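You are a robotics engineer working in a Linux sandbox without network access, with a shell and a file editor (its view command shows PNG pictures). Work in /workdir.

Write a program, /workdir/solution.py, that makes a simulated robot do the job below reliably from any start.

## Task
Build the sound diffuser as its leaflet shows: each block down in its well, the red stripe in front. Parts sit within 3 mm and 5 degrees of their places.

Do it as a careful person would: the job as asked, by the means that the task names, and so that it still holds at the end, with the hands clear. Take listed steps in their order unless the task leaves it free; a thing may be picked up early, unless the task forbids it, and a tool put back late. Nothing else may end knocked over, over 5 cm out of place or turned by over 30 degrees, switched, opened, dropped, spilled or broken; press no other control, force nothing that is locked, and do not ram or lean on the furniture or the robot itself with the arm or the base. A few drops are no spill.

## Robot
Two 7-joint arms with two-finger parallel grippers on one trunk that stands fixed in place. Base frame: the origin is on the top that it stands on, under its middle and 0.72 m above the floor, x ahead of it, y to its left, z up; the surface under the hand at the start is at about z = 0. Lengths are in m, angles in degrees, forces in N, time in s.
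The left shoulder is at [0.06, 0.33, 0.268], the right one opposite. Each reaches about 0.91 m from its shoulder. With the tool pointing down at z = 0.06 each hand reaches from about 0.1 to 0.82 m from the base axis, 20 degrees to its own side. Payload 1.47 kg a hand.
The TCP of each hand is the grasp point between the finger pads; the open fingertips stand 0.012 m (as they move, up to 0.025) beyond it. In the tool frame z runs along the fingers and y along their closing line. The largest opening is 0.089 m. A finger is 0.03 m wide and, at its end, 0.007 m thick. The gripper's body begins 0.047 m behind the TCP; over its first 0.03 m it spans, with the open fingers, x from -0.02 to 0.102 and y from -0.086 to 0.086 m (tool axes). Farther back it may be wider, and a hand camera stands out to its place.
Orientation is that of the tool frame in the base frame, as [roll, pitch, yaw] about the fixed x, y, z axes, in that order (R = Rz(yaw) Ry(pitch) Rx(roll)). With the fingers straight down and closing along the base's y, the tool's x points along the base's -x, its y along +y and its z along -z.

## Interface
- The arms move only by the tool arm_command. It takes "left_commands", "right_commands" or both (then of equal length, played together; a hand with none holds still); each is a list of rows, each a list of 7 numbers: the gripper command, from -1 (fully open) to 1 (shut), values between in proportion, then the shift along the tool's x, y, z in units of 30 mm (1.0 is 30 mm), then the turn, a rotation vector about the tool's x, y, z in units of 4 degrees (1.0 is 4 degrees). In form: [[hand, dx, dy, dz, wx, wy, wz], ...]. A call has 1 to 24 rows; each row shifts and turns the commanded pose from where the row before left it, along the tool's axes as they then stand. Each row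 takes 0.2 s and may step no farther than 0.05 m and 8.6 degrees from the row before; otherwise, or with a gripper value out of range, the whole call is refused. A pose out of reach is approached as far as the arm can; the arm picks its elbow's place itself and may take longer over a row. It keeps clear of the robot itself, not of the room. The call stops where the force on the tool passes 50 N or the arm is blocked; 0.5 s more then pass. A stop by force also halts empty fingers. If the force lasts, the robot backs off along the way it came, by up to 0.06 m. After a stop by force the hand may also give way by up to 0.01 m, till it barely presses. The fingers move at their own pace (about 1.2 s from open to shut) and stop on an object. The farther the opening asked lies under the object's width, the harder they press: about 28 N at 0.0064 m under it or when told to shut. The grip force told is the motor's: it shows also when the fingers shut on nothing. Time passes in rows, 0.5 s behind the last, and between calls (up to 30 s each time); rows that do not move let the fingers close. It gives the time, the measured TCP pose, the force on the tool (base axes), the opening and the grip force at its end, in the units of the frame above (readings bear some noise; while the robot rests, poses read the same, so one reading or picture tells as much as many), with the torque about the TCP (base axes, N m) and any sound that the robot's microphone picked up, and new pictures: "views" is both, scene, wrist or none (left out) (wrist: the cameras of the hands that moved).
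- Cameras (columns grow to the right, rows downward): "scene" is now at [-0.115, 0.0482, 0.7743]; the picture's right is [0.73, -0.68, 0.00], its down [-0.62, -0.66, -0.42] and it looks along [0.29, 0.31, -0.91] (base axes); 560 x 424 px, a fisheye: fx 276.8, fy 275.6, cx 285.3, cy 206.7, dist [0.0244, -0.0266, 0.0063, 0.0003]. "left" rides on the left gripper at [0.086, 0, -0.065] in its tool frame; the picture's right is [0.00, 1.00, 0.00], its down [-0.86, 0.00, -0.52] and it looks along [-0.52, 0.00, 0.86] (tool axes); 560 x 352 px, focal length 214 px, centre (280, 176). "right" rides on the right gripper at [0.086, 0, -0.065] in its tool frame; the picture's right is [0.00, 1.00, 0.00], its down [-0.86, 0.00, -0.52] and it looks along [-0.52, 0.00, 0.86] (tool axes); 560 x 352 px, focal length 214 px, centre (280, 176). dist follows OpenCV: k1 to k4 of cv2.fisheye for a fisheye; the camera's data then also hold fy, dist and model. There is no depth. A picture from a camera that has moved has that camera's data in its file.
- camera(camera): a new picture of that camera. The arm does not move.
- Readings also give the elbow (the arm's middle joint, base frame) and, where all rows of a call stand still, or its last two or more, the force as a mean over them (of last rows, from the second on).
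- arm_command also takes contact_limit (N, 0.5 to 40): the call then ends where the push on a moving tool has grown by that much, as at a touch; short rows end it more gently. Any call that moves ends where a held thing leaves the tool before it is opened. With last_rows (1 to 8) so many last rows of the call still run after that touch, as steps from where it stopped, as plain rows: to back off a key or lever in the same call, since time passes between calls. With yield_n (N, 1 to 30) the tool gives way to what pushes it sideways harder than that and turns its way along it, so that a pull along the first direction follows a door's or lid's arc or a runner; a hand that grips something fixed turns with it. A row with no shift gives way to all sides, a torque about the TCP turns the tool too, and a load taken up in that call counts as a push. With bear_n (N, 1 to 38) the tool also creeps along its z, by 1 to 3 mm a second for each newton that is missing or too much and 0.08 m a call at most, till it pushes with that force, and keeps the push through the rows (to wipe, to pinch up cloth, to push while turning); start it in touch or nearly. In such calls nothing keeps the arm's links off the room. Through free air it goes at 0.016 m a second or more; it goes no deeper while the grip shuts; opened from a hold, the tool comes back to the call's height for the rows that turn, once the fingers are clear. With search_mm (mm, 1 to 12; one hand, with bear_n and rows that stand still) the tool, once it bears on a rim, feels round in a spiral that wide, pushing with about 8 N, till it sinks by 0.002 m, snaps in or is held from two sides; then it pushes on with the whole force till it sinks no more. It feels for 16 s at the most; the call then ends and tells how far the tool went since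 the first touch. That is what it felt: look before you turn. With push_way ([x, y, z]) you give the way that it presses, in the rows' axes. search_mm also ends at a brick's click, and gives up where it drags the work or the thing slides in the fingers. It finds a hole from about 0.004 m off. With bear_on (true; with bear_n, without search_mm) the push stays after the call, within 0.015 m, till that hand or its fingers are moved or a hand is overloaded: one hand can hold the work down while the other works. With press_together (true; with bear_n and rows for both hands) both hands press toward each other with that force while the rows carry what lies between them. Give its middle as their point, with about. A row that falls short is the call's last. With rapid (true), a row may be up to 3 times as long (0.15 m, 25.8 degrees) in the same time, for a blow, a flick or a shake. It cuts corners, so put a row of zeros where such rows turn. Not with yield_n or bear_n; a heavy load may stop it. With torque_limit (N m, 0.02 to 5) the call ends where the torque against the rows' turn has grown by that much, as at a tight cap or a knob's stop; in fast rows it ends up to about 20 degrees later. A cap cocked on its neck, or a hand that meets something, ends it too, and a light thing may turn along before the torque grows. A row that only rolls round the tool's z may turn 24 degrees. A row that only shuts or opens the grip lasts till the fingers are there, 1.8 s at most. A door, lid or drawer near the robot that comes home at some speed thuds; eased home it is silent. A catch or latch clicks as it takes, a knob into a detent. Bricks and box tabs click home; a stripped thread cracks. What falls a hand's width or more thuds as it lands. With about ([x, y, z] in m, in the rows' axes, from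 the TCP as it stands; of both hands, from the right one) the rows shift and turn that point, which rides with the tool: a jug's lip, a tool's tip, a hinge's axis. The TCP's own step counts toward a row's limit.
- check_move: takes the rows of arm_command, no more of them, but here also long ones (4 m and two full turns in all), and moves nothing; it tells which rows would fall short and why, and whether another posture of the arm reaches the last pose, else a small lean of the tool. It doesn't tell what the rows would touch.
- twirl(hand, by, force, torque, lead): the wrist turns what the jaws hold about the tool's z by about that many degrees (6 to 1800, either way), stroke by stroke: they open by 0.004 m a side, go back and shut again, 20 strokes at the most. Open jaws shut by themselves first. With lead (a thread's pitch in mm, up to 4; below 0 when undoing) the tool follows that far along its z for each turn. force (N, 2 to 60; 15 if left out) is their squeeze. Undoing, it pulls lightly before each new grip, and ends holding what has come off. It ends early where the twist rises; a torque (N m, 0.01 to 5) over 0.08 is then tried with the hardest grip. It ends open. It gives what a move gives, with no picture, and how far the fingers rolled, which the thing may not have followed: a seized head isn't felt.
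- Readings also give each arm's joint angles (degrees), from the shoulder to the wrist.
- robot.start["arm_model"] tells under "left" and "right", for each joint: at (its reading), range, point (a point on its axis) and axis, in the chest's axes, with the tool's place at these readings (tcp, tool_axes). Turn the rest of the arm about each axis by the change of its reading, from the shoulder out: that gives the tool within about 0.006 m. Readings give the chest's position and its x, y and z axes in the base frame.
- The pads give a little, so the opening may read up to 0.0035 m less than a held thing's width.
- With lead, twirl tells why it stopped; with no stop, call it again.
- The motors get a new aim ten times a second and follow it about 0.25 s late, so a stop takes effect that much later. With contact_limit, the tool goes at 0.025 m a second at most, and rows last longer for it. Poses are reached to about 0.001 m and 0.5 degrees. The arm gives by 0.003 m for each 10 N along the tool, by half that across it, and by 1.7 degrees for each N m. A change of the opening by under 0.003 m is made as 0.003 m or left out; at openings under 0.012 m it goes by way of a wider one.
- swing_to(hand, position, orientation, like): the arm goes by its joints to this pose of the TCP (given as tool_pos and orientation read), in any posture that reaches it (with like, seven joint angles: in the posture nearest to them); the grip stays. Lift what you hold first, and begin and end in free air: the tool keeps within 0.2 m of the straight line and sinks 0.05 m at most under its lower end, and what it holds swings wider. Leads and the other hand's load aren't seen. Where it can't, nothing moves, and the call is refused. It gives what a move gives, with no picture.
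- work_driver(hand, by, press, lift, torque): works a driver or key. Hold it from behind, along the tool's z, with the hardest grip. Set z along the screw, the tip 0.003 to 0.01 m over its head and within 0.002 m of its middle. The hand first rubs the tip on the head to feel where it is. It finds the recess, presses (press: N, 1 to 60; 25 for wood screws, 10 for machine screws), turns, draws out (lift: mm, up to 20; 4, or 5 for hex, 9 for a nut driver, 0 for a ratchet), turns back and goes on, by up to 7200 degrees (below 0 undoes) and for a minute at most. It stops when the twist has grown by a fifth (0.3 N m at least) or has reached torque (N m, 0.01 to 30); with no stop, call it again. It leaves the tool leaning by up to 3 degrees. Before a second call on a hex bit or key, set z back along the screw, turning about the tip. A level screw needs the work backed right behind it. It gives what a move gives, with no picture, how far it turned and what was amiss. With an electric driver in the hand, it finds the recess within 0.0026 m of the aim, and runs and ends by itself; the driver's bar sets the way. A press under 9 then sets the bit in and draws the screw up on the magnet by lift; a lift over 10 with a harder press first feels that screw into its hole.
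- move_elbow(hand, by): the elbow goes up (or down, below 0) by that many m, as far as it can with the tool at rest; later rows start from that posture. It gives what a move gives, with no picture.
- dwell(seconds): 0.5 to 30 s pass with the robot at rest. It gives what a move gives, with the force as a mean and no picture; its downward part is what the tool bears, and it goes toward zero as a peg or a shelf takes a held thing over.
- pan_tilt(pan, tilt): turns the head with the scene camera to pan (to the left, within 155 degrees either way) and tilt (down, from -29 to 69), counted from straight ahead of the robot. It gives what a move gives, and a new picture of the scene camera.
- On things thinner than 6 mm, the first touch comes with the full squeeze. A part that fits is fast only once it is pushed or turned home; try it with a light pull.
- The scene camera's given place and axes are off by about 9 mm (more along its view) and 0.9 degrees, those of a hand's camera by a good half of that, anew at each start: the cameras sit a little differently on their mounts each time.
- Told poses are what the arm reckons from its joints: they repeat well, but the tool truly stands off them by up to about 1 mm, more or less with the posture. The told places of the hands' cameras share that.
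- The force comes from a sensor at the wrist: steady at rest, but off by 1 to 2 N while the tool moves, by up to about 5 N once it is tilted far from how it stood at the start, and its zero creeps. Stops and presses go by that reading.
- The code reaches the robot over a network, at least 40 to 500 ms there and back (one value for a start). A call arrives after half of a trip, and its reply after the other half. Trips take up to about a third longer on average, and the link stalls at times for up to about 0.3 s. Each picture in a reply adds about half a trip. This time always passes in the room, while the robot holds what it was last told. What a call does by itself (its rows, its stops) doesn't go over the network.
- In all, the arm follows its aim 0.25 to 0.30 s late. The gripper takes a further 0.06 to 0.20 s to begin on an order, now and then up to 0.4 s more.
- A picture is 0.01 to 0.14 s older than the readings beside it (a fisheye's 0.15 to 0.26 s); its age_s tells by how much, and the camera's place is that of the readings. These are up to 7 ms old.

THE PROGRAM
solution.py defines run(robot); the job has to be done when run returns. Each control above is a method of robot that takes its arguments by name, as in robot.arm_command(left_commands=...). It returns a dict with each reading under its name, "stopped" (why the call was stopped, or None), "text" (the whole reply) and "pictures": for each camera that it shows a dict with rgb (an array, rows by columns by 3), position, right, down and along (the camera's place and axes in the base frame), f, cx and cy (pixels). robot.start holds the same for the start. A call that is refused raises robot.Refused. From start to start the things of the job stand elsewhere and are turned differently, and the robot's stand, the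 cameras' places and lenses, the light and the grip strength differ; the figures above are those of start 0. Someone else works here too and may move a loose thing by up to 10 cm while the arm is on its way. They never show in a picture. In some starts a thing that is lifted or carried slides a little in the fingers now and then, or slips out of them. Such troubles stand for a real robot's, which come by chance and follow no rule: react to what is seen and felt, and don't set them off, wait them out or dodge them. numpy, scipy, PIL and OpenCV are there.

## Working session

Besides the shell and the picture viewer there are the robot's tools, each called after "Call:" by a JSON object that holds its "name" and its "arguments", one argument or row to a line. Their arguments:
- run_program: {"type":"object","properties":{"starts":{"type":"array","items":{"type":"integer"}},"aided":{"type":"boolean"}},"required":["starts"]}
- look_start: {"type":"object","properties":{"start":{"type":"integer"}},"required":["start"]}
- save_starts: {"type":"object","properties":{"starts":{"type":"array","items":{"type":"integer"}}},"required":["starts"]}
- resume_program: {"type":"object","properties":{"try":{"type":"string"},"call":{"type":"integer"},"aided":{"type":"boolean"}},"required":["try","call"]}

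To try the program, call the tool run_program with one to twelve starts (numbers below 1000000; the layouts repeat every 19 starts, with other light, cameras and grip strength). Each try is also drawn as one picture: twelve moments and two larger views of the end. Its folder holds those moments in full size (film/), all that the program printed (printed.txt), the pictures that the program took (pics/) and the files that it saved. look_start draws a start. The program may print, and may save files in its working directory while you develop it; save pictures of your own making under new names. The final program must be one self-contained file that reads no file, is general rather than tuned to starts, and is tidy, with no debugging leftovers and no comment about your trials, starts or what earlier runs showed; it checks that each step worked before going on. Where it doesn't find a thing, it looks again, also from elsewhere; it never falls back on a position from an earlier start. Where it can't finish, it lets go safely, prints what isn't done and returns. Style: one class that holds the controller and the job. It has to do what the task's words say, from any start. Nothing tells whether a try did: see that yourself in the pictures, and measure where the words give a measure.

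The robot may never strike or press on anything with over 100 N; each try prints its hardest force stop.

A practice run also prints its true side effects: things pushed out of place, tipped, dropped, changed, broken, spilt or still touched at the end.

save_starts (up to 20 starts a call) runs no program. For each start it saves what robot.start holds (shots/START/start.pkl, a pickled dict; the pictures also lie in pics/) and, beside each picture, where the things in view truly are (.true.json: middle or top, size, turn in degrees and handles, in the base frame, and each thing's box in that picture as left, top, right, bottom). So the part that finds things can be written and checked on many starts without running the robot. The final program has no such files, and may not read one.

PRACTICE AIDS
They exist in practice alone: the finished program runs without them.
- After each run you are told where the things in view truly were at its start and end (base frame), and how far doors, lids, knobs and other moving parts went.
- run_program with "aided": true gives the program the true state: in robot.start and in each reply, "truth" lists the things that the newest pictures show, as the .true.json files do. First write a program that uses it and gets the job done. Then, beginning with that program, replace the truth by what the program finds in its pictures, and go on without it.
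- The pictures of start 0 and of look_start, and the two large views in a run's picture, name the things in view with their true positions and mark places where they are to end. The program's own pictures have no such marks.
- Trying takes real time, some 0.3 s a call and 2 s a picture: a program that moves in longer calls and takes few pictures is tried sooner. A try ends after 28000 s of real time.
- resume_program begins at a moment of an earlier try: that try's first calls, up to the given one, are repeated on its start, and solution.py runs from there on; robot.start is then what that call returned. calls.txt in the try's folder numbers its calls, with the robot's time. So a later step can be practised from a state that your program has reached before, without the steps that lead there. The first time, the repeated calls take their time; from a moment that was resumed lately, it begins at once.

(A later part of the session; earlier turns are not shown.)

```bash
cd /workdir; sed -n 760,1160p final.py
```

```text
    def lose(self, block, pose):
        """Forget a block that has left this pose, but for where its foot was or pointed."""
        self.feet[block.colour] = apply(pose, [0, 0, -0.2 * block.top])[:2]
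        self.forget(block)

    def forget(self, block):
        self.blocks = [other for other in self.blocks if other is not block]

    def count(self, colour):
        return sum(block.colour == colour for block in self.blocks + [self.held] if block)

    def classes_in(self, box, views):
        """The classes that the views show at those points inside a box which nothing known hides."""
        points = apply(box.pose, np.mgrid[-1:2, -1:2, -1:2].reshape(3, -1).T * (box.half - 0.006))
        classes = []
        for view in views:
            seen = self.in_sight(view, points, self.hiders(view, box) + [self.board_box()], 0.003)
            classes.append(sample(view.classes, self.project(view, points)[None], cv2.INTER_NEAREST)[0][seen])
        classes = np.concatenate(classes)
        return classes[classes != UNKNOWN]

    def looks_gone(self, block, views):
        """Whether enough of a block's place is in sight and too little of that has its colour; wells are shady."""
        classes = self.classes_in(block, views)
        return len(classes) >= 8 and np.mean(classes == block.colour) < (0.35 if block.well is None else 0.1)

    # ------------------------------------------------------------------ the arm and what it may hit

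    def shoulder(self, hand=None):
        return np.add(self.arms[hand or self.hand]["point"][1], self.chest)

    def to_polar(self, pose):
        """A tool pose about the shoulder: radius, azimuth, height, the camera's heading and two leans."""
        offset = pose[:2, 3] - self.shoulder()[:2]
        azimuth = np.arctan2(offset[1], offset[0])
        local = make_pose(rotvec=-azimuth * UP) @ pose
        lean = unit(np.cross(local[:3, 2], UP)) * lean_of(pose)
        return np.array([norm(offset), azimuth, pose[2, 3], yaw_of(make_pose(rotvec=-lean) @ local), *lean[:2]])

    def from_polar(self, polar):
        radius, azimuth, height, heading, *lean = polar
        return (make_pose([*self.shoulder()[:2], 0], azimuth * UP) @ make_pose([radius, 0, height], [*lean, 0])
                @ make_pose(rotvec=heading * UP) @ DOWNWARD)

    def arm_chain(self, angles):
        """The tool's poses and the joints' points and axes for rows of joint angles."""
        arm = self.arms[self.hand]
        frames, points, axes = np.tile(make_pose(self.chest), (len(angles), 1, 1)), [], []
        for point, axis, turns in zip(arm["point"], unit(np.array(arm["axis"])), (angles - np.radians(arm["at"])).T):
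            points.append(frames[:, :3] @ [*point, 1])
            axes.append(frames[:, :3, :3] @ axis)
            frames[:, :3, :3] = frames[:, :3, :3] @ Rotation.from_rotvec(np.outer(turns, axis)).as_matrix()
            frames[:, :3, 3] = points[-1] - frames[:, :3, :3] @ point
        tool = make_pose(arm["tcp"], Rotation.from_matrix(np.transpose(arm["tool_axes"])).as_rotvec())
        return frames @ tool, np.stack(points, axis=1), np.stack(axes, axis=1)

    def postures(self, poses):
        """Joint angles with the elbow on top for these tool poses, and which of them truly get there."""
        arm, poses = self.arms[self.hand], np.array(poses)
        low, high = np.radians(np.transpose(arm["range"]) + [[3], [-3]])
        angles = np.tile(np.radians([0, 0, 0, 100, 0, 80, 0]), (len(poses), 1))
        angles[:, [0, 6]] = np.array([self.to_polar(pose)[[1, 3]] for pose in poses]) * [1, -1] * arm["axis"][0][2]
        for _ in range(20):
            tools, points, axes = self.arm_chain(angles)
            turns = Rotation.from_matrix(poses[:, :3, :3] @ tools[:, :3, :3].swapaxes(1, 2)).as_rotvec()
            errors = np.hstack([poses[:, :3, 3] - tools[:, :3, 3], 0.3 * turns])
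            if np.abs(errors).max() < 2e-4:
                break
            slopes = np.dstack([np.cross(axes, tools[:, None, :3, 3] - points), 0.3 * axes])
            slopes[:, 2] = 0
            steps = np.linalg.solve(slopes @ slopes.swapaxes(1, 2) + 2e-4 * np.eye(7), slopes @ errors[..., None])
            angles = np.clip(angles + np.clip(steps[..., 0], -0.4, 0.4), low, high)
        stretch = norm(points[:, 5] - points[:, 1], axis=1)
        return angles, (norm(errors, axis=1) < 0.002) & (stretch < MAX_STRETCH)

    def arm_gaps(self, angles):
        """The gap between the arm's links and the leaflet for each row of joint angles."""
        if self.leaflet is None:
            return np.full(len(angles), np.inf)
        _, points, axes = self.arm_chain(angles)
        shoulder, upper_arm = points[:, 1], axes[:, 2] * np.sign(self.arms[self.hand]["axis"][0][2])
        links = [(shoulder - 0.06 * axes[:, 1], 0.16 * upper_arm, 0.0615),
                 (shoulder + 0.1 * upper_arm, 0.2 * upper_arm, 0.057),
                 (points[:, 3], points[:, 5] - points[:, 3], 0.07)]
        return np.min([point_gaps(start + share * length, self.leaflet_boxes())[:, 0] - radius
                       for start, length, radius in links for share in np.linspace(0, 1, 11)], axis=0)

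    def arm_can(self, poses):
        """Whether the arm reaches all these tool poses, its links clear of the leaflet, and can stay at the last."""
        angles, reached = self.postures(poses)
        return reached.all() and abs(angles[-1, 6]) < MAX_ROLL and self.arm_gaps(angles).min() > 0

    def fixtures(self):
        """The boxes that the hand has to keep off, apart from the blocks."""
        boxes = [TABLE_TOP] + self.leaflet_boxes(0.006)
        for turn in (0, np.pi / 4):
            boxes.append(make_box(make_pose([*self.shoulder()[:2], 0.16], turn * UP), [0.056, 0.056, 0.16]))
        return boxes + ([] if self.board is None else [self.board_box()])

    def obstacles(self, but=None):
        """The fixtures, with the table top first, and the blocks."""
        return self.fixtures() + [block for block in self.blocks if block is not but]

    @staticmethod
    def clearance(tools, parts, obstacles):
        """The least gap to the obstacles of these parts (boxes in the tool frame) at these tool poses."""
        tools = np.array(tools)
        poses, halves = stack(parts)
        poses, halves = (tools[:, None] @ poses).reshape(-1, 4, 4), np.tile(halves, (len(tools), 1))
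        near = point_gaps(poses[:, :3, 3], obstacles) < norm(halves, axis=1)[:, None] + AMPLE_GAP
        if not near.any():
            return AMPLE_GAP
        rows = near.any(axis=1)
        return min(AMPLE_GAP, box_gaps(poses[rows], halves[rows], list(itertools.compress(obstacles, near.any(axis=0)))).min())

    def hand_parts(self):
        return hand_shape(self.reading[self.hand + "_opening"]) + ([] if self.held is None else [self.held])

    def skyline(self):
        """The height above which a hand meets no block, wherever they stand, and no leaflet not yet found."""
        unseen = on_sheet([0, SHEET_HEIGHT])[2] if self.leaflet is None else HEIGHTS[TEAL]
        return max([unseen] + [height_span(block)[1] for block in self.blocks])

    def rise(self, tool, parts, margin):
        """How far the tool has to go up till all these parts are above the skyline."""
        lowest = min(height_span(make_box(tool @ part.pose, part.half))[0] for part in parts)
        return max(0.0, self.skyline() + margin - lowest)

    def route(self, goal):
        """Tool poses up from here, round the shoulder and down to goal, as low as is safe; None if none is."""
        def lifted(pose):
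            return shifted(pose, UP * self.rise(pose, parts, 0.015))

        here, parts = self.tool_pose(), self.hand_parts()
        ends = np.array([self.to_polar(lifted(pose)) for pose in (here, goal)])
        detours = [[]]
        for height, radius in itertools.product((0.0, 0.25, SURVEY_HEIGHT + 0.05), (np.inf, 0.55)):
            detours.append([[np.clip(end[0], 0.3, radius), end[1], max(end[2], height), *end[3:]] for end in ends])
        for detour in detours:
            corners, poses = np.array([ends[0], *detour, ends[1]]), []
            for first, second in zip(corners, corners[1:]):
                change = np.abs(second - first)
                length = norm([change[0], change[1] * max(first[0], second[0]), change[2]])
                count = int(np.ceil(max(length / 0.042, (change[1] + change[3] + norm(change[4:])) / 0.14)))
                poses += [lifted(self.from_polar(polar)) for polar in np.linspace(first, second, count + 1)[1:]]
            checked = poses[1:] + [goal]
            if self.clearance(checked, parts, self.fixtures()) > LEAST_GAP and self.arm_can(checked):
                rising = [lifted(here)] * 2 if difference(here, lifted(here))[0] > 0.004 else []
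                return rising + poses + [goal]
        return None

    # ------------------------------------------------------------------ moving

    def rows_through(self, poses, longest=0.045):
        """Rows that take the tool from where it stands through these poses."""
        rows, last = [], self.tool_pose()
        for pose in poses:
            distance, angle = difference(last, pose)
            count = max(1, int(np.ceil(max(distance / longest, angle / 0.145))))
            shift, turn = pose[:3, 3] - last[:3, 3], rotvec_of(inv(last) @ pose)
            for index in range(count):
                axes = (last @ make_pose(rotvec=turn * index / count))[:3, :3]
                rows.append([self.grip, *(shift @ axes / count / 0.03), *(np.degrees(turn) / count / 4)])
            last = pose
        return rows

    def still_rows(self, count):
        return [[self.grip, 0, 0, 0, 0, 0, 0]] * count

    def send(self, rows, picture=False, **options):
        """Play rows, in as many calls as they need; returns why they were stopped, if they were."""
        self.set_out = self.tool_pose()
        for first in range(0, len(rows), 24):
            commands = {self.hand + "_commands": np.array(rows[first:first + 24], float).tolist()}
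            views = "wrist" if picture and first + 24 >= len(rows) else "none"
            self.reading = self.robot.arm_command(**commands, views=views, **options)
            if self.reading["stopped"]:
                break
        return self.reading["stopped"]

    def move(self, poses, picture=False):
        """Go through these poses; returns the view at the end if a picture is asked for."""
        for way in (poses, poses[-1:]):
            stopped = self.send(self.rows_through(way) + self.still_rows(2 if picture else 0), picture)
            if stopped:
                raise Trouble(stopped)
            if difference(self.tool_pose(), poses[-1])[0] < 0.005:
                return self.new_view() if picture else None
        raise Trouble("the arm fell short of its goal")

    def in_reach(self, poses):
        """Whether the robot itself finds that it can go through these poses."""
        rows = np.array(self.rows_through(poses)[:24], float).tolist()
        return "every row is in reach" in self.robot.check_move(**{self.hand + "_commands": rows})["text"]

    def joint_angles(self):
        return np.radians(self.reading[self.hand + "_joint angles"])

    def swing(self, goal):
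        """Go by the joints to this pose with the elbow on top, as much higher as the hand sinks on the way."""
        for _ in range(3):
            here, parts = self.tool_pose(), self.hand_parts()
            (upright,), (reached,) = self.postures([goal])
            way = self.arm_chain(np.linspace(self.joint_angles(), upright, 13))[0]
            way = make_pose((here - way[0])[:3, 3]) @ way
            rise = max(self.rise(pose, parts, 0.008) for pose in way)
            if reached and rise:
                self.move([shifted(here, UP * (rise + 0.006))])
                goal = shifted(goal, UP * (rise + 0.006))
            elif reached and self.clearance(way, parts, self.fixtures()) > LEAST_GAP:
                orientation = Rotation.from_matrix(goal[:3, :3]).as_euler("xyz", degrees=True).tolist()
                self.reading = self.robot.swing_to(hand=self.hand, position=goal[:3, 3].tolist(),
                                                   orientation=orientation, like=np.degrees(upright).tolist())
                if self.reading["stopped"]:
                    raise Trouble(self.reading["stopped"])
                return

    def travel(self, goal, picture=False):
        """Go to a pose in short legs. The elbow drifts sideways and down, so it is put back on top between them."""
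        poses = self.route(goal)
        if poses is None:
            raise Trouble("no free way to the next pose")
        legs = [poses[first:first + LEG] for first in range(0, len(poses), LEG)]
        tight = [self.arm_gaps(self.postures(leg)[0]).min() < TIGHT_GAP for leg in legs]
        if tight[-1]:
            legs, tight = legs + [[goal]], tight + [True]
        for leg, near_leaflet in zip(legs, tight):
            if abs(self.joint_angles()[2]) > (TIGHT_TWIST if near_leaflet else MAX_TWIST):
                with contextlib.suppress(self.robot.Refused):
                    self.swing(self.tool_pose())
            view = self.move(leg, picture and leg is legs[-1])
        return view

    def set_opening(self, opening):
        self.grip = grip_for(opening)
        self.send(self.still_rows(1))

    # ------------------------------------------------------------------ choosing grasps and places

    def loose_blocks(self):
        return [block for block in self.blocks if block.well is None]

    def open_wells(self, colour):
        filled = {block.well for block in self.blocks}
        return [well for well in WELLS if self.plan[well] == colour and well not in filled]

    def seat(self, well):
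        """The pose of the block that belongs in this well."""
        return self.board @ make_pose([*well_middle(well), FLOOR + HEIGHTS[self.plan[well]] / 2])

    def way_out(self, tool, held):
        """Tool poses straight up from tool, square to the closing line, till the block is above the skyline."""
        way = unit(UP - tool[2, 1] * tool[:3, 1])
        length = self.rise(tool, hand_shape(WIDTH) + ([held] if held else []), 0.02) / way[2]
        return [shifted(tool, along * way) for along in np.linspace(0, length, int(length / 0.025) + 2)]

    def free_gap(self, tool, held, play, obstacles):
        """The hand's least gap on its way to and from a block that it holds at tool; below 0 it is barred."""
        gap = self.clearance([tool], hand_shape(opening_for(held)), obstacles)
        if gap < SLIM_GAP:
            return gap
        way, block = self.way_out(tool, held), make_box(tool @ held.pose, held.half)
        sunk = box_gaps(*stack([block]), obstacles)[0] < -0.003
        if self.clearance(way[1:], [held], list(itertools.compress(obstacles, ~sunk))) < -0.003:
            return -1.0
        return min(gap, self.clearance(way, hand_shape(opening_for(held, play)), obstacles + [block]))

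    def grasps(self, block, obstacles):
        """The free ways to take a block, best first: over an end, or, unless it stands on the table, any way."""
        options, desperate = [], self.colour_due() in self.dead_ends
        for turn in CUBE_TURNS:
            over_end = turn[2, 2] != 0
            if abs((block.pose @ turn)[2, 1]) > 0.6 or (is_standing(block) and not over_end):
                continue
            depths = (GRIP_DEPTHS[block.colour] if over_end else SIDE_DEPTHS) + (LEAST_DEPTH,) * desperate
            tilts = TILTS if over_end else TILTS[np.abs(TILTS) < 0.8]
            asides = [0] if over_end and is_on_table(block) else [0, -1, 1]
            for depth, tilt, aside in itertools.product(depths, tilts, asides):
                tool = block.pose @ hold_pose(block, turn, depth, tilt, aside)
                if lean_of(tool) > MAX_LEAN or abs(self.to_polar(tool)[3]) > MAX_ROLL:
                    continue
                held = make_block(block.colour, inv(tool) @ block.pose, block.top)
                gap, play = max((self.free_gap(tool, held, play, obstacles), play) for play in (WIDE, NARROW))
                if gap > (SLIM_GAP if desperate else LEAST_GAP):
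                    slant = max(lean_of(tool), abs(tilt) if over_end else np.pi / 2 + 0.2 * lean_of(tool))
                    cost = 1.5 * slant - 15 * depth + 0.2 * abs(aside) - 50 * gap + self.pose_cost(tool)
                    options.append(Record(block=block, held=held, play=play, cost=cost,
                                          kind=(*turn[2], depth, tilt)))
        return sorted(options, key=lambda grasp: grasp.cost)

    def pose_cost(self, tool):
        """What speaks against a tool pose: a wrist rolled far, and failures near it."""
        missed = sum(distance < 0.02 and angle < 0.3 for distance, angle in (difference(tool, bad) for bad in self.misses))
        return missed + 0.1 * max(0.0, abs(self.to_polar(tool)[3]) - 1.8)

    def reachable(self, tool, held):
        way = self.way_out(tool, held)
        return self.arm_can([way[-1], way[len(way) // 2], tool])

    def place_in_well(self, held, obstacles, wells=None):
        """The best way to bring the held block into one of its wells: the well and the tool's pose; or None."""
        options, least = [], SLIM_GAP if held is self.held else LEAST_GAP
        for well, turn in itertools.product(wells or self.open_wells(held.colour), upright_turns(held)):
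            tool = self.seat(well) @ turn @ inv(held.pose)
            if lean_of(tool) < INSERTION_LEAN:
                gap = self.free_gap(tool, held, NARROW, obstacles)
                roll = abs(self.to_polar(tool)[3] - self.to_polar(self.tool_pose())[3])
                facing = unit(tool[:3, 0] * [1, 1, 0]) @ (self.board - tool)[:3, 3]     # the camera's side shows most
                cost = 0.1 * roll - 50 * gap - 4 * facing + self.pose_cost(tool) + self.jams.count(well)
                options += [(cost, well, tool)] if gap > least else []
        options.sort(key=lambda option: option[0])
        return next(((well, tool) for _, well, tool in options if self.reachable(tool, held)), None)

    def place_on_table(self, held, obstacles, lying=False, away_from=()):
        """The tool's pose for setting the held block down where it is easy to take again; or None."""
        room = np.minimum(point_gaps(self.spots + 0.02 * UP, obstacles[1:]).min(axis=1), 0.085)
        cost = norm(self.spots - self.board[:3, 3], axis=1) - 10 * room
        for point in away_from:
            room *= norm(self.spots[:, :2] - point[:2], axis=1) > 0.13
        tips = [turn for turn in CUBE_TURNS if not turn[2, 2]] if lying else upright_turns(held)
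        tip = min(tips, key=lambda tip: lean_of(tip @ inv(held.pose)))
        if lean_of(tip @ inv(held.pose)) > MAX_LEAN:
            return None
        least = LEAST_GAP if held is self.held else 0.006
        by_top = [hold_pose(held, turn, GRIP_DEPTHS[held.colour][-1], RIGHTING_TILT * lying) for turn in upright_turns(held)]
        again = make_block(held.colour, inv(min(by_top, key=lambda hold: lean_of(tip @ hold))))
        for index in [index for index in np.argsort(cost) if room[index] > 0.045][:25]:
            middle = self.spots[index] + UP * (WIDTH / 2 if lying else held.half[2])
            poses = [make_pose(middle, yaw * UP) @ tip for yaw in np.radians(np.arange(0, 360, 30))]
            for pose in sorted(poses, key=lambda pose: abs(abs(self.to_polar(pose @ inv(held.pose))[3]) - 1.2)):
                ways = [(pose @ inv(hold.pose), hold) for hold in (held, again)]
                if (all(self.free_gap(tool, hold, WIDE, obstacles) > least for tool, hold in ways)
                        and all(self.reachable(tool, hold) for tool, hold in ways)):
                    return ways[0][0]
        return None

    def plan_grasp(self, blocks, goal, away_from=()):
        """The best grasp of one of these blocks by which it can go into a "well" or be left "standing" or "lying"."""
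        for block in blocks:
            obstacles, tried = self.obstacles(block), set()
            for grasp in self.grasps(block, obstacles):
                if grasp.kind not in tried and self.reachable(block.pose @ inv(grasp.held.pose), grasp.held):
                    place = (self.place_in_well(grasp.held, obstacles) if goal == "well"
                             else self.place_on_table(grasp.held, obstacles, goal == "lying", away_from))
                    if place is not None:
                        return functools.partial(self.take, grasp, list(away_from))
                    tried.add(grasp.kind)
                    if len(tried) > 30:
                        break
        return None

    def press_pose(self, block, shift):
        """A pose of the shut fingers on top of a block from which they can follow this shift; or None."""
        top = block.pose[:3, 3] + UP * (1 - first_hit(block.pose[:3, 3] + UP, -UP[None], [block])[0])
        outward, parts = make_pose(top, self.to_polar(block.pose)[1] * UP), hand_shape(0.0)
        for lean, heading in itertools.product((0, -0.4, 0.4, -0.8, 0.8), (0, 0.8, -0.8, 1.6, -1.6, 2.4, -2.4)):
            tool = (outward @ make_pose(rotvec=[0, lean, 0]) @ make_pose(rotvec=heading * UP) @ DOWNWARD
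                    @ make_pose(-fingertip_reach(0.0) * UP))
            tool = shifted(tool, UP * (top[2] - height_span(make_box(tool @ parts[0].pose, parts[0].half))[0]))
            way = self.way_out(tool, None)[::-1] + [shifted(tool, share * shift) for share in np.linspace(0, 1, 7)]
            way += self.way_out(way[-1], None)
            if self.clearance(way, parts, self.obstacles(block)) > LEAST_GAP and self.arm_can(way[::3] + [tool]):
                return tool
        return None

    def plan_drag(self, blocks, blindly=False):
        """The pull on the top of one of these blocks that gains it the most room and brings it within easy reach.

        A blind pull is short; it may push neighbours and need not gain anything.
        """
        lengths, give, least = ([0.02], 0.02, -1.0) if blindly else (DRAG_LENGTHS, 0.003, 0.012)
        options = []
        for block in blocks:
            level = block.pose[:3, np.argmin(np.abs(block.pose[2, :3]))]
            bearings = [[np.arctan2(level[1], level[0])], [yaw_of(self.board)]] + np.radians(np.arange(0, 360, 45))
            for length, bearing in itertools.product(lengths, bearings.ravel()):
                shift = apply(make_pose(rotvec=bearing * UP), [length, 0, 0])
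                way = [make_box(shifted(block.pose, share * shift), block.half) for share in np.linspace(0, 1, 9)]
                gaps = box_gaps(*stack(way), self.obstacles(block))
                astray = [max(norm((self.spots - box.pose[:3, 3])[:, :2], axis=1).min(), 0.02) for box in way]
                room = np.minimum(gaps, 0.035).sum(axis=1) - 2 * np.array(astray)
                gain = room[-1] - room[0] - 0.05 * length
                if gain > least and np.all(gaps > np.clip(gaps[0], -0.007, 0) - give):
                    options.append((gain, block, shift))
        for _, block, shift in sorted(options, key=lambda option: -option[0])[:20]:
            tool = self.press_pose(block, shift)
            if tool is not None:
                return functools.partial(self.drag, block, tool, shift)
        return None

    def plan_step(self, colour):
        """The next thing to do toward seating this colour, as a function to call; None if there is nothing."""
        def distance(block, points):
            return min(norm(block.pose[:2, 3] - point[:2]) for point in points)

        def fresh(blocks, moves=np.inf, drags=np.inf):
            return [block for block in blocks if block.moves < moves and block.drags < drags]

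        loose = sorted(self.loose_blocks(), key=lambda block: distance(block, [self.shoulder()]))
        own = [block for block in loose if block.colour == colour]
```

```bash
cd /workdir; sed -n 1160,1580p final.py
```

```text
        own = [block for block in loose if block.colour == colour]
        if not own:
            return None
        places = [block.pose[:3, 3] for block in own] + [self.seat(well)[:3, 3] for well in self.open_wells(colour)]
        awkward = [block for block in loose if block.colour == colour or not is_on_table(block)]
        fallen = [block for block in awkward if not is_standing(block)]
        urgent = [block for block in awkward if not is_standing(block) or distance(block, [self.shoulder()]) < 0.2]
        near = sorted((block for block in loose if block.colour != colour and distance(block, places) < 0.14),
                      key=lambda block: distance(block, places[:len(own)]))
        # The urgent ones come first, because fuller wells would be in the hand's way.
        return (self.plan_grasp([block for block in urgent if block.colour == colour], "well")
                or self.plan_grasp(fresh(urgent, moves=4), "standing")
                or self.plan_grasp(fresh(fallen, moves=1), "lying")
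                or self.plan_drag(fresh(urgent, moves=1, drags=2))
                or self.plan_grasp(own, "well")
                or self.plan_grasp(fallen, "standing")
                or self.plan_grasp(fresh(awkward, moves=2), "standing")
                or self.plan_grasp(fresh(near, moves=2), "standing", places)
                or self.plan_grasp(fresh(awkward, moves=4), "lying")
                or self.plan_drag(fresh(awkward, drags=3))
                or self.plan_grasp(fresh(near, moves=2), "lying", places)
                or self.plan_grasp(fresh(near, moves=4), "standing", places)
                or (self.plan_drag(fresh(awkward, drags=5), blindly=True) if colour in self.dead_ends else None))

    # ------------------------------------------------------------------ looking round

    def vantage(self, point, heading, height=SURVEY_HEIGHT):
        """A pose over a point, or as near to that as is easy to reach."""
        radius, azimuth, *_ = self.to_polar(make_pose([*point[:2], 0]) @ DOWNWARD)
        return self.from_polar([np.clip(radius, 0.26, 0.6), azimuth, height, np.radians(heading), 0, 0])

    def park(self):
        """Take the hand up and to its own side, out of the other one's way."""
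        heading = np.clip(self.to_polar(self.tool_pose())[3], -2.4, 2.4)
        self.travel(self.from_polar([0.33, np.sign(self.shoulder()[1]) * 0.6, SURVEY_HEIGHT + 0.05, heading, 0, 0]))

    def look_for_board(self):
        """Sightings of the board: from where the hands stand, then from further places."""
        yield max((self.spot_board([self.new_view(hand)]) for hand in HANDS), key=lambda sighting: sighting[0])
        for self.hand in HANDS:
            self.park()
        for self.hand in HANDS:
            for azimuth, heading in itertools.product((0.0, -0.7, 0.7), (-1.6, 1.6)):
                pose = self.from_polar([0.42, azimuth, SURVEY_HEIGHT + 0.04, heading, 0, 0])
                yield self.spot_board([self.travel(pose, picture=True)])
            self.park()

    def find_board(self):
        """Find the board, choose the arm that is nearer to it and park the other one."""
        self.board = next((pose for score, pose in self.look_for_board() if score > BOARD_SCORE), None)
        if self.board is None:
            raise Trouble("the board is nowhere to be seen")
        working, self.hand = sorted(HANDS, key=lambda hand: norm(self.shoulder(hand) - self.board[:3, 3]))
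        self.park()
        self.hand = working
        here = self.tool_pose()
        self.move([shifted(here, UP * max(0.0, SURVEY_HEIGHT - here[2, 3]))])
        polar = self.to_polar(self.tool_pose())
        if abs(polar[3]) > 2.4:             # the last joint tells which way round the hand is turned
            polar[3] = -2.4 * np.sign(self.joint_angles()[6] * self.arms[self.hand]["axis"][0][2])
        with contextlib.suppress(self.robot.Refused):
            self.swing(self.from_polar(polar))

    def look_round(self):
        """Views all round from above the board, and from above the places on both sides of it."""
        middle = self.board[:3, 3]
        sideways = unit(np.cross(UP, middle - self.shoulder()))
        side = 1 if self.to_polar(self.tool_pose())[3] > 0 else -1
        stations = [(middle, 135), (middle + side * 0.25 * sideways, 70), (middle, 45),
                    (middle, -45), (middle - side * 0.25 * sideways, -70), (middle, -135)]
        return [self.travel(self.vantage(point, side * heading), picture=True) for point, heading in stations]

    def look_until(self, views, found, count):
        """Add views from ever other places round the board till found() holds; returns whether it does."""
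        for _ in range(count):
            if found():
                return True
            self.stations += 1
            bearing, spread, heading = (self.stations * np.array([0.382, 0.755, 0.570])) % 1
            point = apply(self.board @ make_pose(rotvec=2 * np.pi * bearing * UP), [0.1 + 0.22 * spread, 0, 0])
            with contextlib.suppress(Trouble):
                views.append(self.travel(self.vantage(point, 300 * heading - 150), picture=True))
        return found()

    def locate_board(self, views):
        """Find the board where it was, near there or anywhere; at first that also tells where the camera sits."""
        before = self.board
        for guess, reaches in ((before, (4, 3, 2)), (before, (12, 8, 5, 3, 2)), (None, (12, 8, 5, 3, 2))):
            self.fit_board(self.spot_board(views)[1] if guess is None else guess, views, reaches)
            if self.plan is None:
                self.mount = np.eye(4)
                self.calibrate(views)
            if self.board_shows(views):
                return True
        self.move_board(before)
        return False

    def study_leaflet(self, views):
        """Read the plan; then, knowing where the leaflet stands, calibrate from close above the board too."""
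        if not self.look_until(views, lambda: self.spot_leaflet(views), 24):
            raise Trouble("the leaflet's plan cannot be read")
        side = np.sign(self.to_polar(self.tool_pose())[3])
        for heading in (90 * side, -90 * side):
            with contextlib.suppress(Trouble):
                views.append(self.travel(self.vantage(self.board[:3, 3], heading, 0.16), picture=True))
        self.calibrate(views)
        self.leaflet = self.fit(self.leaflet, lambda pose, reach: [self.plan_edges(view, pose, reach) for view in views],
                                ON_TABLE, (3, 2))

    def mark_spots(self):
        """Places for setting blocks down: within easy reach, and among the job's things, so surely on the table."""
        points = [*apply(self.board, np.column_stack([SQUARE * BOARD_HALF, np.zeros(4)])),
                  *apply(self.leaflet, on_sheet([[-SHEET_WIDTH / 2, 0], [SHEET_WIDTH / 2, 0]])),
                  *(block.pose[:3, 3] for block in self.blocks)]
        outline = cv2.convexHull(np.float32(points)[:, :2].copy())
        grid = np.mgrid[-0.5:0.5:0.02, -0.5:0.5:0.02, 0:1].reshape(3, -1).T + self.board[:3, 3]
        self.spots = np.array([spot for spot in grid if cv2.pointPolygonTest(outline, tuple(spot[:2]), True) > -0.01
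                               and 0.24 < norm((spot - self.shoulder())[:2]) < 0.63])

    def survey(self):
        """Look at the whole job anew: the board, the blocks in it and the loose ones."""
        def all_found():
            self.spot_blocks(views)
            return all(self.count(colour) == 4 for colour in NAMES)

        views = self.look_round()
        if not self.look_until(views, lambda: self.locate_board(views), 6):
            raise Trouble("the board is not plain to see")
        if self.plan is None:
            self.study_leaflet(views)
        else:
            self.spot_leaflet(views)
        for view in views:
            self.class_pixels(view)
        for block in self.loose_blocks():
            if not self.confirm(block, views):
                self.lose(block, block.pose)
        self.spot_blocks(views)
        for block in self.blocks:
            if block.well is not None and self.looks_gone(block, views):
                self.lose(block, block.pose)
        self.look_until(views, all_found, 8)
        for block in self.blocks:
            self.judge_seat(block, views)
        if self.spots is None:
            self.mark_spots()
        self.surveyed = True

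    def confirm(self, block, views):
        """Check a loose block against views and correct its pose; one that is hidden is taken to be there."""
        freedom = ON_TABLE if is_on_table(block) else ANY_WAY if len(views) > 1 else SEEN_BEFORE
        pose, share, count = self.fit_block(block, block.pose, views, freedom, (6, 4, 3, 2))
        if count <= 12:
            return not self.looks_gone(block, views)
        block.pose = pose if share > 0.6 else block.pose
        return share > 0.6

    def judge_seat(self, block, views):
        """Tell by its height whether a block in a well of its colour is down; if it was felt to be, allow more."""
        limit = SEATED_WITHIN * (1 if block.well is None else 2)
        for well in self.open_wells(block.colour) if block.well is None else [block.well]:
            seat = self.seat(well)
            if norm((block.pose - seat)[:3, 3]) < 0.007 and abs(block.pose[2, 2]) > np.cos(np.radians(10)):
                pose, share, count = self.fit_block(block, seat, views, UP_AND_DOWN, (5, 3, 2))
                if share > 0.6 and count > 30:
                    block.pose, block.well = (seat, well) if pose[2, 3] < seat[2, 3] + limit else (pose, None)

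    def check_scene(self, view):
        """Call for a new survey if a block in this view has left its place."""
        if any(self.looks_gone(block, [view]) for block in self.blocks):
            self.surveyed = False

    # ------------------------------------------------------------------ taking and placing a block

    def feel_down(self, poses):
        """Go slowly through these poses; returns whether something was touched on the way."""
        return bool(self.send(self.rows_through(poses, 0.02), contact_limit=TOUCH))

    def holds(self, held):
        return abs(self.reading[self.hand + "_opening"] - opening_for(held)) < 0.004

    def approach(self, block, tool):
        """Go above the tool's pose at a block and look; returns that pose as corrected, if the plan still holds."""
        hold = inv(block.pose) @ tool
        self.misses.append(tool)
        view = self.travel(self.way_out(tool, None)[-1], picture=True)
        self.misses.pop()
        if not self.confirm(block, [view]):
            self.lose(block, block.pose)
            raise Trouble(f"the {NAMES[block.colour]} block is not where it was")
        self.check_scene(view)
        distance, angle = difference(tool, block.pose @ hold)
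        return block.pose @ hold if self.surveyed and distance < 0.004 and angle < 0.12 else None

    def take(self, grasp, keep_away):
        """Look at a block from above, grip it and lift it; leave off if the look calls for a new plan."""
        block, self.keep_away = grasp.block, keep_away
        self.grip = grip_for(opening_for(grasp.held, grasp.play))
        tool = self.approach(block, block.pose @ inv(grasp.held.pose))
        if tool is None:
            return
        way = [self.way_out(tool, None)[-1], tool]
        self.misses.append(tool)
        if not self.in_reach(way):
            return
        if self.feel_down(way) or difference(self.tool_pose(), tool)[0] > 0.003:
            raise Trouble("the hand did not get down to the block")
        self.set_opening(0.0)
        if not self.holds(grasp.held):
            self.set_opening(opening_for(grasp.held, grasp.play))
            raise Trouble("the fingers did not close on the block")
        self.misses.pop()
        self.forget(block)
        self.held, block.pose, block.well = block, inv(self.tool_pose()) @ block.pose, None
        self.move(self.way_out(self.tool_pose(), self.held)[-1:])

    def drag(self, block, tool, shift):
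        """Press lightly on a block with the shut fingers and pull it along, as long as they stay on it."""
        self.set_opening(0.0)
        tool = self.approach(block, tool)
        if tool is None:
            return
        self.surveyed, self.troubles = False, self.troubles + 1
        self.feel_down([self.way_out(tool, None)[-1], shifted(tool, -0.004 * UP)])
        press = {"bear_n": TOUCH, "push_way": (-UP @ tool[:3, :3]).tolist()}
        self.send(self.still_rows(4), **press)
        start, pieces = self.tool_pose(), int(np.ceil(norm(shift) / 0.018))
        for _ in range(pieces):
            force = self.reading[self.hand + "_contact_force"]
            if self.tool_pose()[2, 3] < max(start[2, 3] - 0.006, tool[2, 3] - 0.01) or norm(force[:2]) > 2 * TOUCH:
                break
            self.send(self.rows_through([shifted(self.tool_pose(), shift / pieces)], 0.006), **press)
        block.pose, block.drags = shifted(block.pose, (self.tool_pose() - start)[:3, 3] * [1, 1, 0]), block.drags + 1
        self.move(self.way_out(self.tool_pose(), None)[-1:])

    def measure_held(self, view, least=-0.003, most=MAX_SLIDE):
        """Measure how the block sits in the fingers, which it may have slid down; returns whether that is plain."""
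        if not self.holds(self.held):
            raise Trouble("the block has left the fingers")
        expected, axes, fits = view.tool @ self.held.pose, view.tool[:3, :3], []
        pads, down = apply(view.tool, 0.01 * UP), unit(view.tool[2, 1] * axes[:, 1] - UP)
        for tip in (0.0, 0.08, -0.08, 0.16, -0.16, 0.28, -0.28):
            for slide in np.arange(least, most, 0.003):
                guess = make_pose(pads, tip * axes[:, 1]) @ shifted(expected, slide * down - pads)
                pose, share, _ = self.fit_block(self.held, guess, [view], IN_HAND, (5, 3, 2), axes)
                fits.append((share - 0.1 * (tip != 0) - 0.3 * abs(tip) - 4 * abs(slide), pose))
            share, pose = max(fits, key=lambda fit: fit[0])
            if share > 0.7:
                break
        distance, angle = difference(expected, pose)
        if share > 0.5 and (distance > 0.0018 or angle > 0.03):
            self.held.pose = inv(view.tool) @ pose
        return share > 0.5

    def height_over_seat(self, well):
        return (self.tool_pose() @ self.held.pose)[2, 3] - self.seat(well)[2, 3]

    def push_down(self, well):
        """Push the held block down, giving way to the well's walls; if it stays on the rim, feel round for them."""
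        way = (-UP @ self.tool_pose()[:3, :3]).tolist()
        for attempt in range(5):
            on_rim = attempt == 2 and self.height_over_seat(well) > 0.6 * (RIM - FLOOR)
            manner = {"search_mm": 3} if on_rim else {"yield_n": 2}
            self.send(self.still_rows(10), bear_n=PUSH + attempt, push_way=way, **manner)
            bears = self.reading[self.hand + "_contact_force"][2] > PUSH / 2
            if not self.holds(self.held) or (bears and self.height_over_seat(well) < SEATED_WITHIN):
                return

    def insert(self, well, tool):
        """Carry the held block over its well, look, push it down and let go once it is seen to be down."""
        name = NAMES[self.held.colour]
        view = self.travel(self.way_out(tool, self.held)[-1], picture=True)
        if not self.measure_held(view):
            raise Trouble(f"it is not plain how the {name} block sits in the fingers")
        if not self.locate_board([view]):
            raise Trouble("the board is not where it was")
        self.check_scene(view)
        place = self.place_in_well(self.held, self.obstacles(), [well])
        if place is None or difference(place[1], tool)[0] > 0.03 or difference(place[1], tool)[1] > 0.3:
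            return
        tool = place[1]
        if not self.feel_down([self.way_out(tool, self.held)[-1], shifted(tool, UP * (RIM - FLOOR + 0.008))]):
            self.feel_down([shifted(tool, UP * (RIM - FLOOR + 0.002))])
        if self.height_over_seat(well) < RIM - FLOOR + 0.01:
            self.push_down(well)
        self.send(self.still_rows(1), picture=True)
        slide = min(self.height_over_seat(well), MAX_SLIDE)         # if it is down after all
        self.measure_held(self.new_view(), slide - (RIM - FLOOR), slide + 0.002)
        if abs(self.height_over_seat(well)) > SEATED_WITHIN:
            self.jams.append(well)
            raise Trouble(f"the {name} block did not go down into its well")
        block = self.let_go(NARROW)
        block.well, block.pose, block.top = well, self.seat(well), 1
        self.troubles = 0
        self.surveyed &= self.colour_due() is not None

    def let_go(self, play):
        block, self.held = self.held, None
        opening, block.pose, block.hitches = opening_for(block, play), self.tool_pose() @ block.pose, 0
        self.blocks.append(block)
        self.set_opening(opening)
        return block

    def set_down(self, tool):
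        """Stand or lay the held block on the table, unless a look shows that the place is taken."""
        pose = tool @ self.held.pose
        view = self.travel(self.way_out(tool, self.held)[-1], picture=True)
        self.measure_held(view)
        self.check_scene(view)
        self.locate_board([view])
        tool = pose @ inv(self.held.pose)
        classes = self.classes_in(make_box(make_pose([*pose[:2, 3], 0.007]), [0.03, 0.03, 0.007]), [view])
        if np.sum(classes >= WHITE) > 0.4 * len(classes) and len(self.keep_away) < 12:
            self.keep_away = self.keep_away + [pose[:3, 3]]
            return
        if self.free_gap(tool, self.held, WIDE, self.obstacles()) < SLIM_GAP:
            return
        self.feel_down([self.way_out(tool, self.held)[-1], shifted(tool, -0.001 * UP)])
        if self.tool_pose()[2, 3] > tool[2, 3] + 0.03 and self.held.hitches < 4:
            self.keep_away = self.keep_away + [pose[:3, 3]]
            raise Trouble("the block touched something on its way down")
        self.surveyed &= self.holds(self.held) and self.tool_pose()[2, 3] < tool[2, 3] + 0.004
        block = self.let_go(WIDE)
        block.pose, block.moves = pose, block.moves + 1
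        block.top *= block.moves < 2

    # ------------------------------------------------------------------ the job

    def colour_due(self):
        """The lowest colour that has an empty well and has not been given up."""
        return next((colour for colour in NAMES if self.open_wells(colour) and self.dead_ends.count(colour) < 4), None)

    def pick(self):
        colour = self.colour_due()
        step = self.plan_step(colour)
        if step is None:
            self.dead_ends.append(colour)
            for block in self.blocks:
                block.top *= self.dead_ends.count(colour) < 2
            raise Trouble(f"no {NAMES[colour]} block can be taken")
        step()

    def place(self):
        """Put the held block into its well if its turn has come and it sits well in the hand; else on the table."""
        due = self.held.colour == self.colour_due() and self.held.hitches < 2
        place = self.place_in_well(self.held, self.obstacles()) if due else None
        if place is None:
            self.put_aside()
        else:
            self.insert(*place)

    def put_aside(self):
        for lying, away_from in itertools.product((False, True), (self.keep_away, [])):
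            tool = self.place_on_table(self.held, self.obstacles(), lying, away_from)
            if tool is not None:
                return self.set_down(tool)
        return self.lower_here()

    def lower_here(self):
        """Lower the held block where it is till it touches something, and let go."""
        here = self.tool_pose()
        self.feel_down([shifted(here, -UP * height_span(make_box(here @ self.held.pose, self.held.half))[0])])
        self.let_go(WIDE)
        self.surveyed = False

    def back_off(self):
        """Note whether the block is still held, and go straight up."""
        if self.held is not None and not self.holds(self.held):
            back = (self.set_out - self.tool_pose())[:3, 3]
            self.lose(self.held, shifted(self.tool_pose() @ self.held.pose, unit(back) * min(norm(back), OVERRUN)))
            self.held = None
            self.set_opening(WIDTH + WIDE)
        with contextlib.suppress(Trouble):
            self.move(self.way_out(self.tool_pose(), self.held)[-1:])

    def work(self):
        """Seat the blocks, looking round at the start, after each trouble and at the end."""
        for _ in range(MAX_STEPS):
            try:
                if self.held is not None:
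                    self.place()
                elif not self.surveyed:
                    self.survey()
                elif self.colour_due() is not None:
                    self.pick()
                else:
                    return
            except (Trouble, self.robot.Refused) as trouble:
                print(f"Trying again: {trouble}.")
                self.surveyed, self.troubles = False, self.troubles + 1
                self.back_off()
                if self.held is not None:
                    self.held.hitches, self.held.top = self.held.hitches + 1, 0
                if self.troubles > MAX_TROUBLES:
                    return

    def build(self):
        try:
            self.find_board()
            self.work()
            for get_rid in (self.put_aside, self.lower_here):
                if self.held is not None:
                    with contextlib.suppress(Trouble):
                        get_rid()
                    self.back_off()
        except (Trouble, self.robot.Refused) as trouble:
            print(f"Stopped: {trouble}.")
        missing = {NAMES[colour]: len(self.open_wells(colour)) if self.plan else 4 for colour in NAMES}
        if any(missing.values()):
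            print("Not done: " + ", ".join(f"{count} {name}" for name, count in missing.items() if count)
                  + " blocks are not in their wells.")
        elif not self.surveyed:
            print("Not done: all 16 blocks were put in, but the last check of them failed.")
        else:
            print("Done: all 16 blocks are down in their wells.")


def run(robot):
    DiffuserBuilder(robot).build()
```

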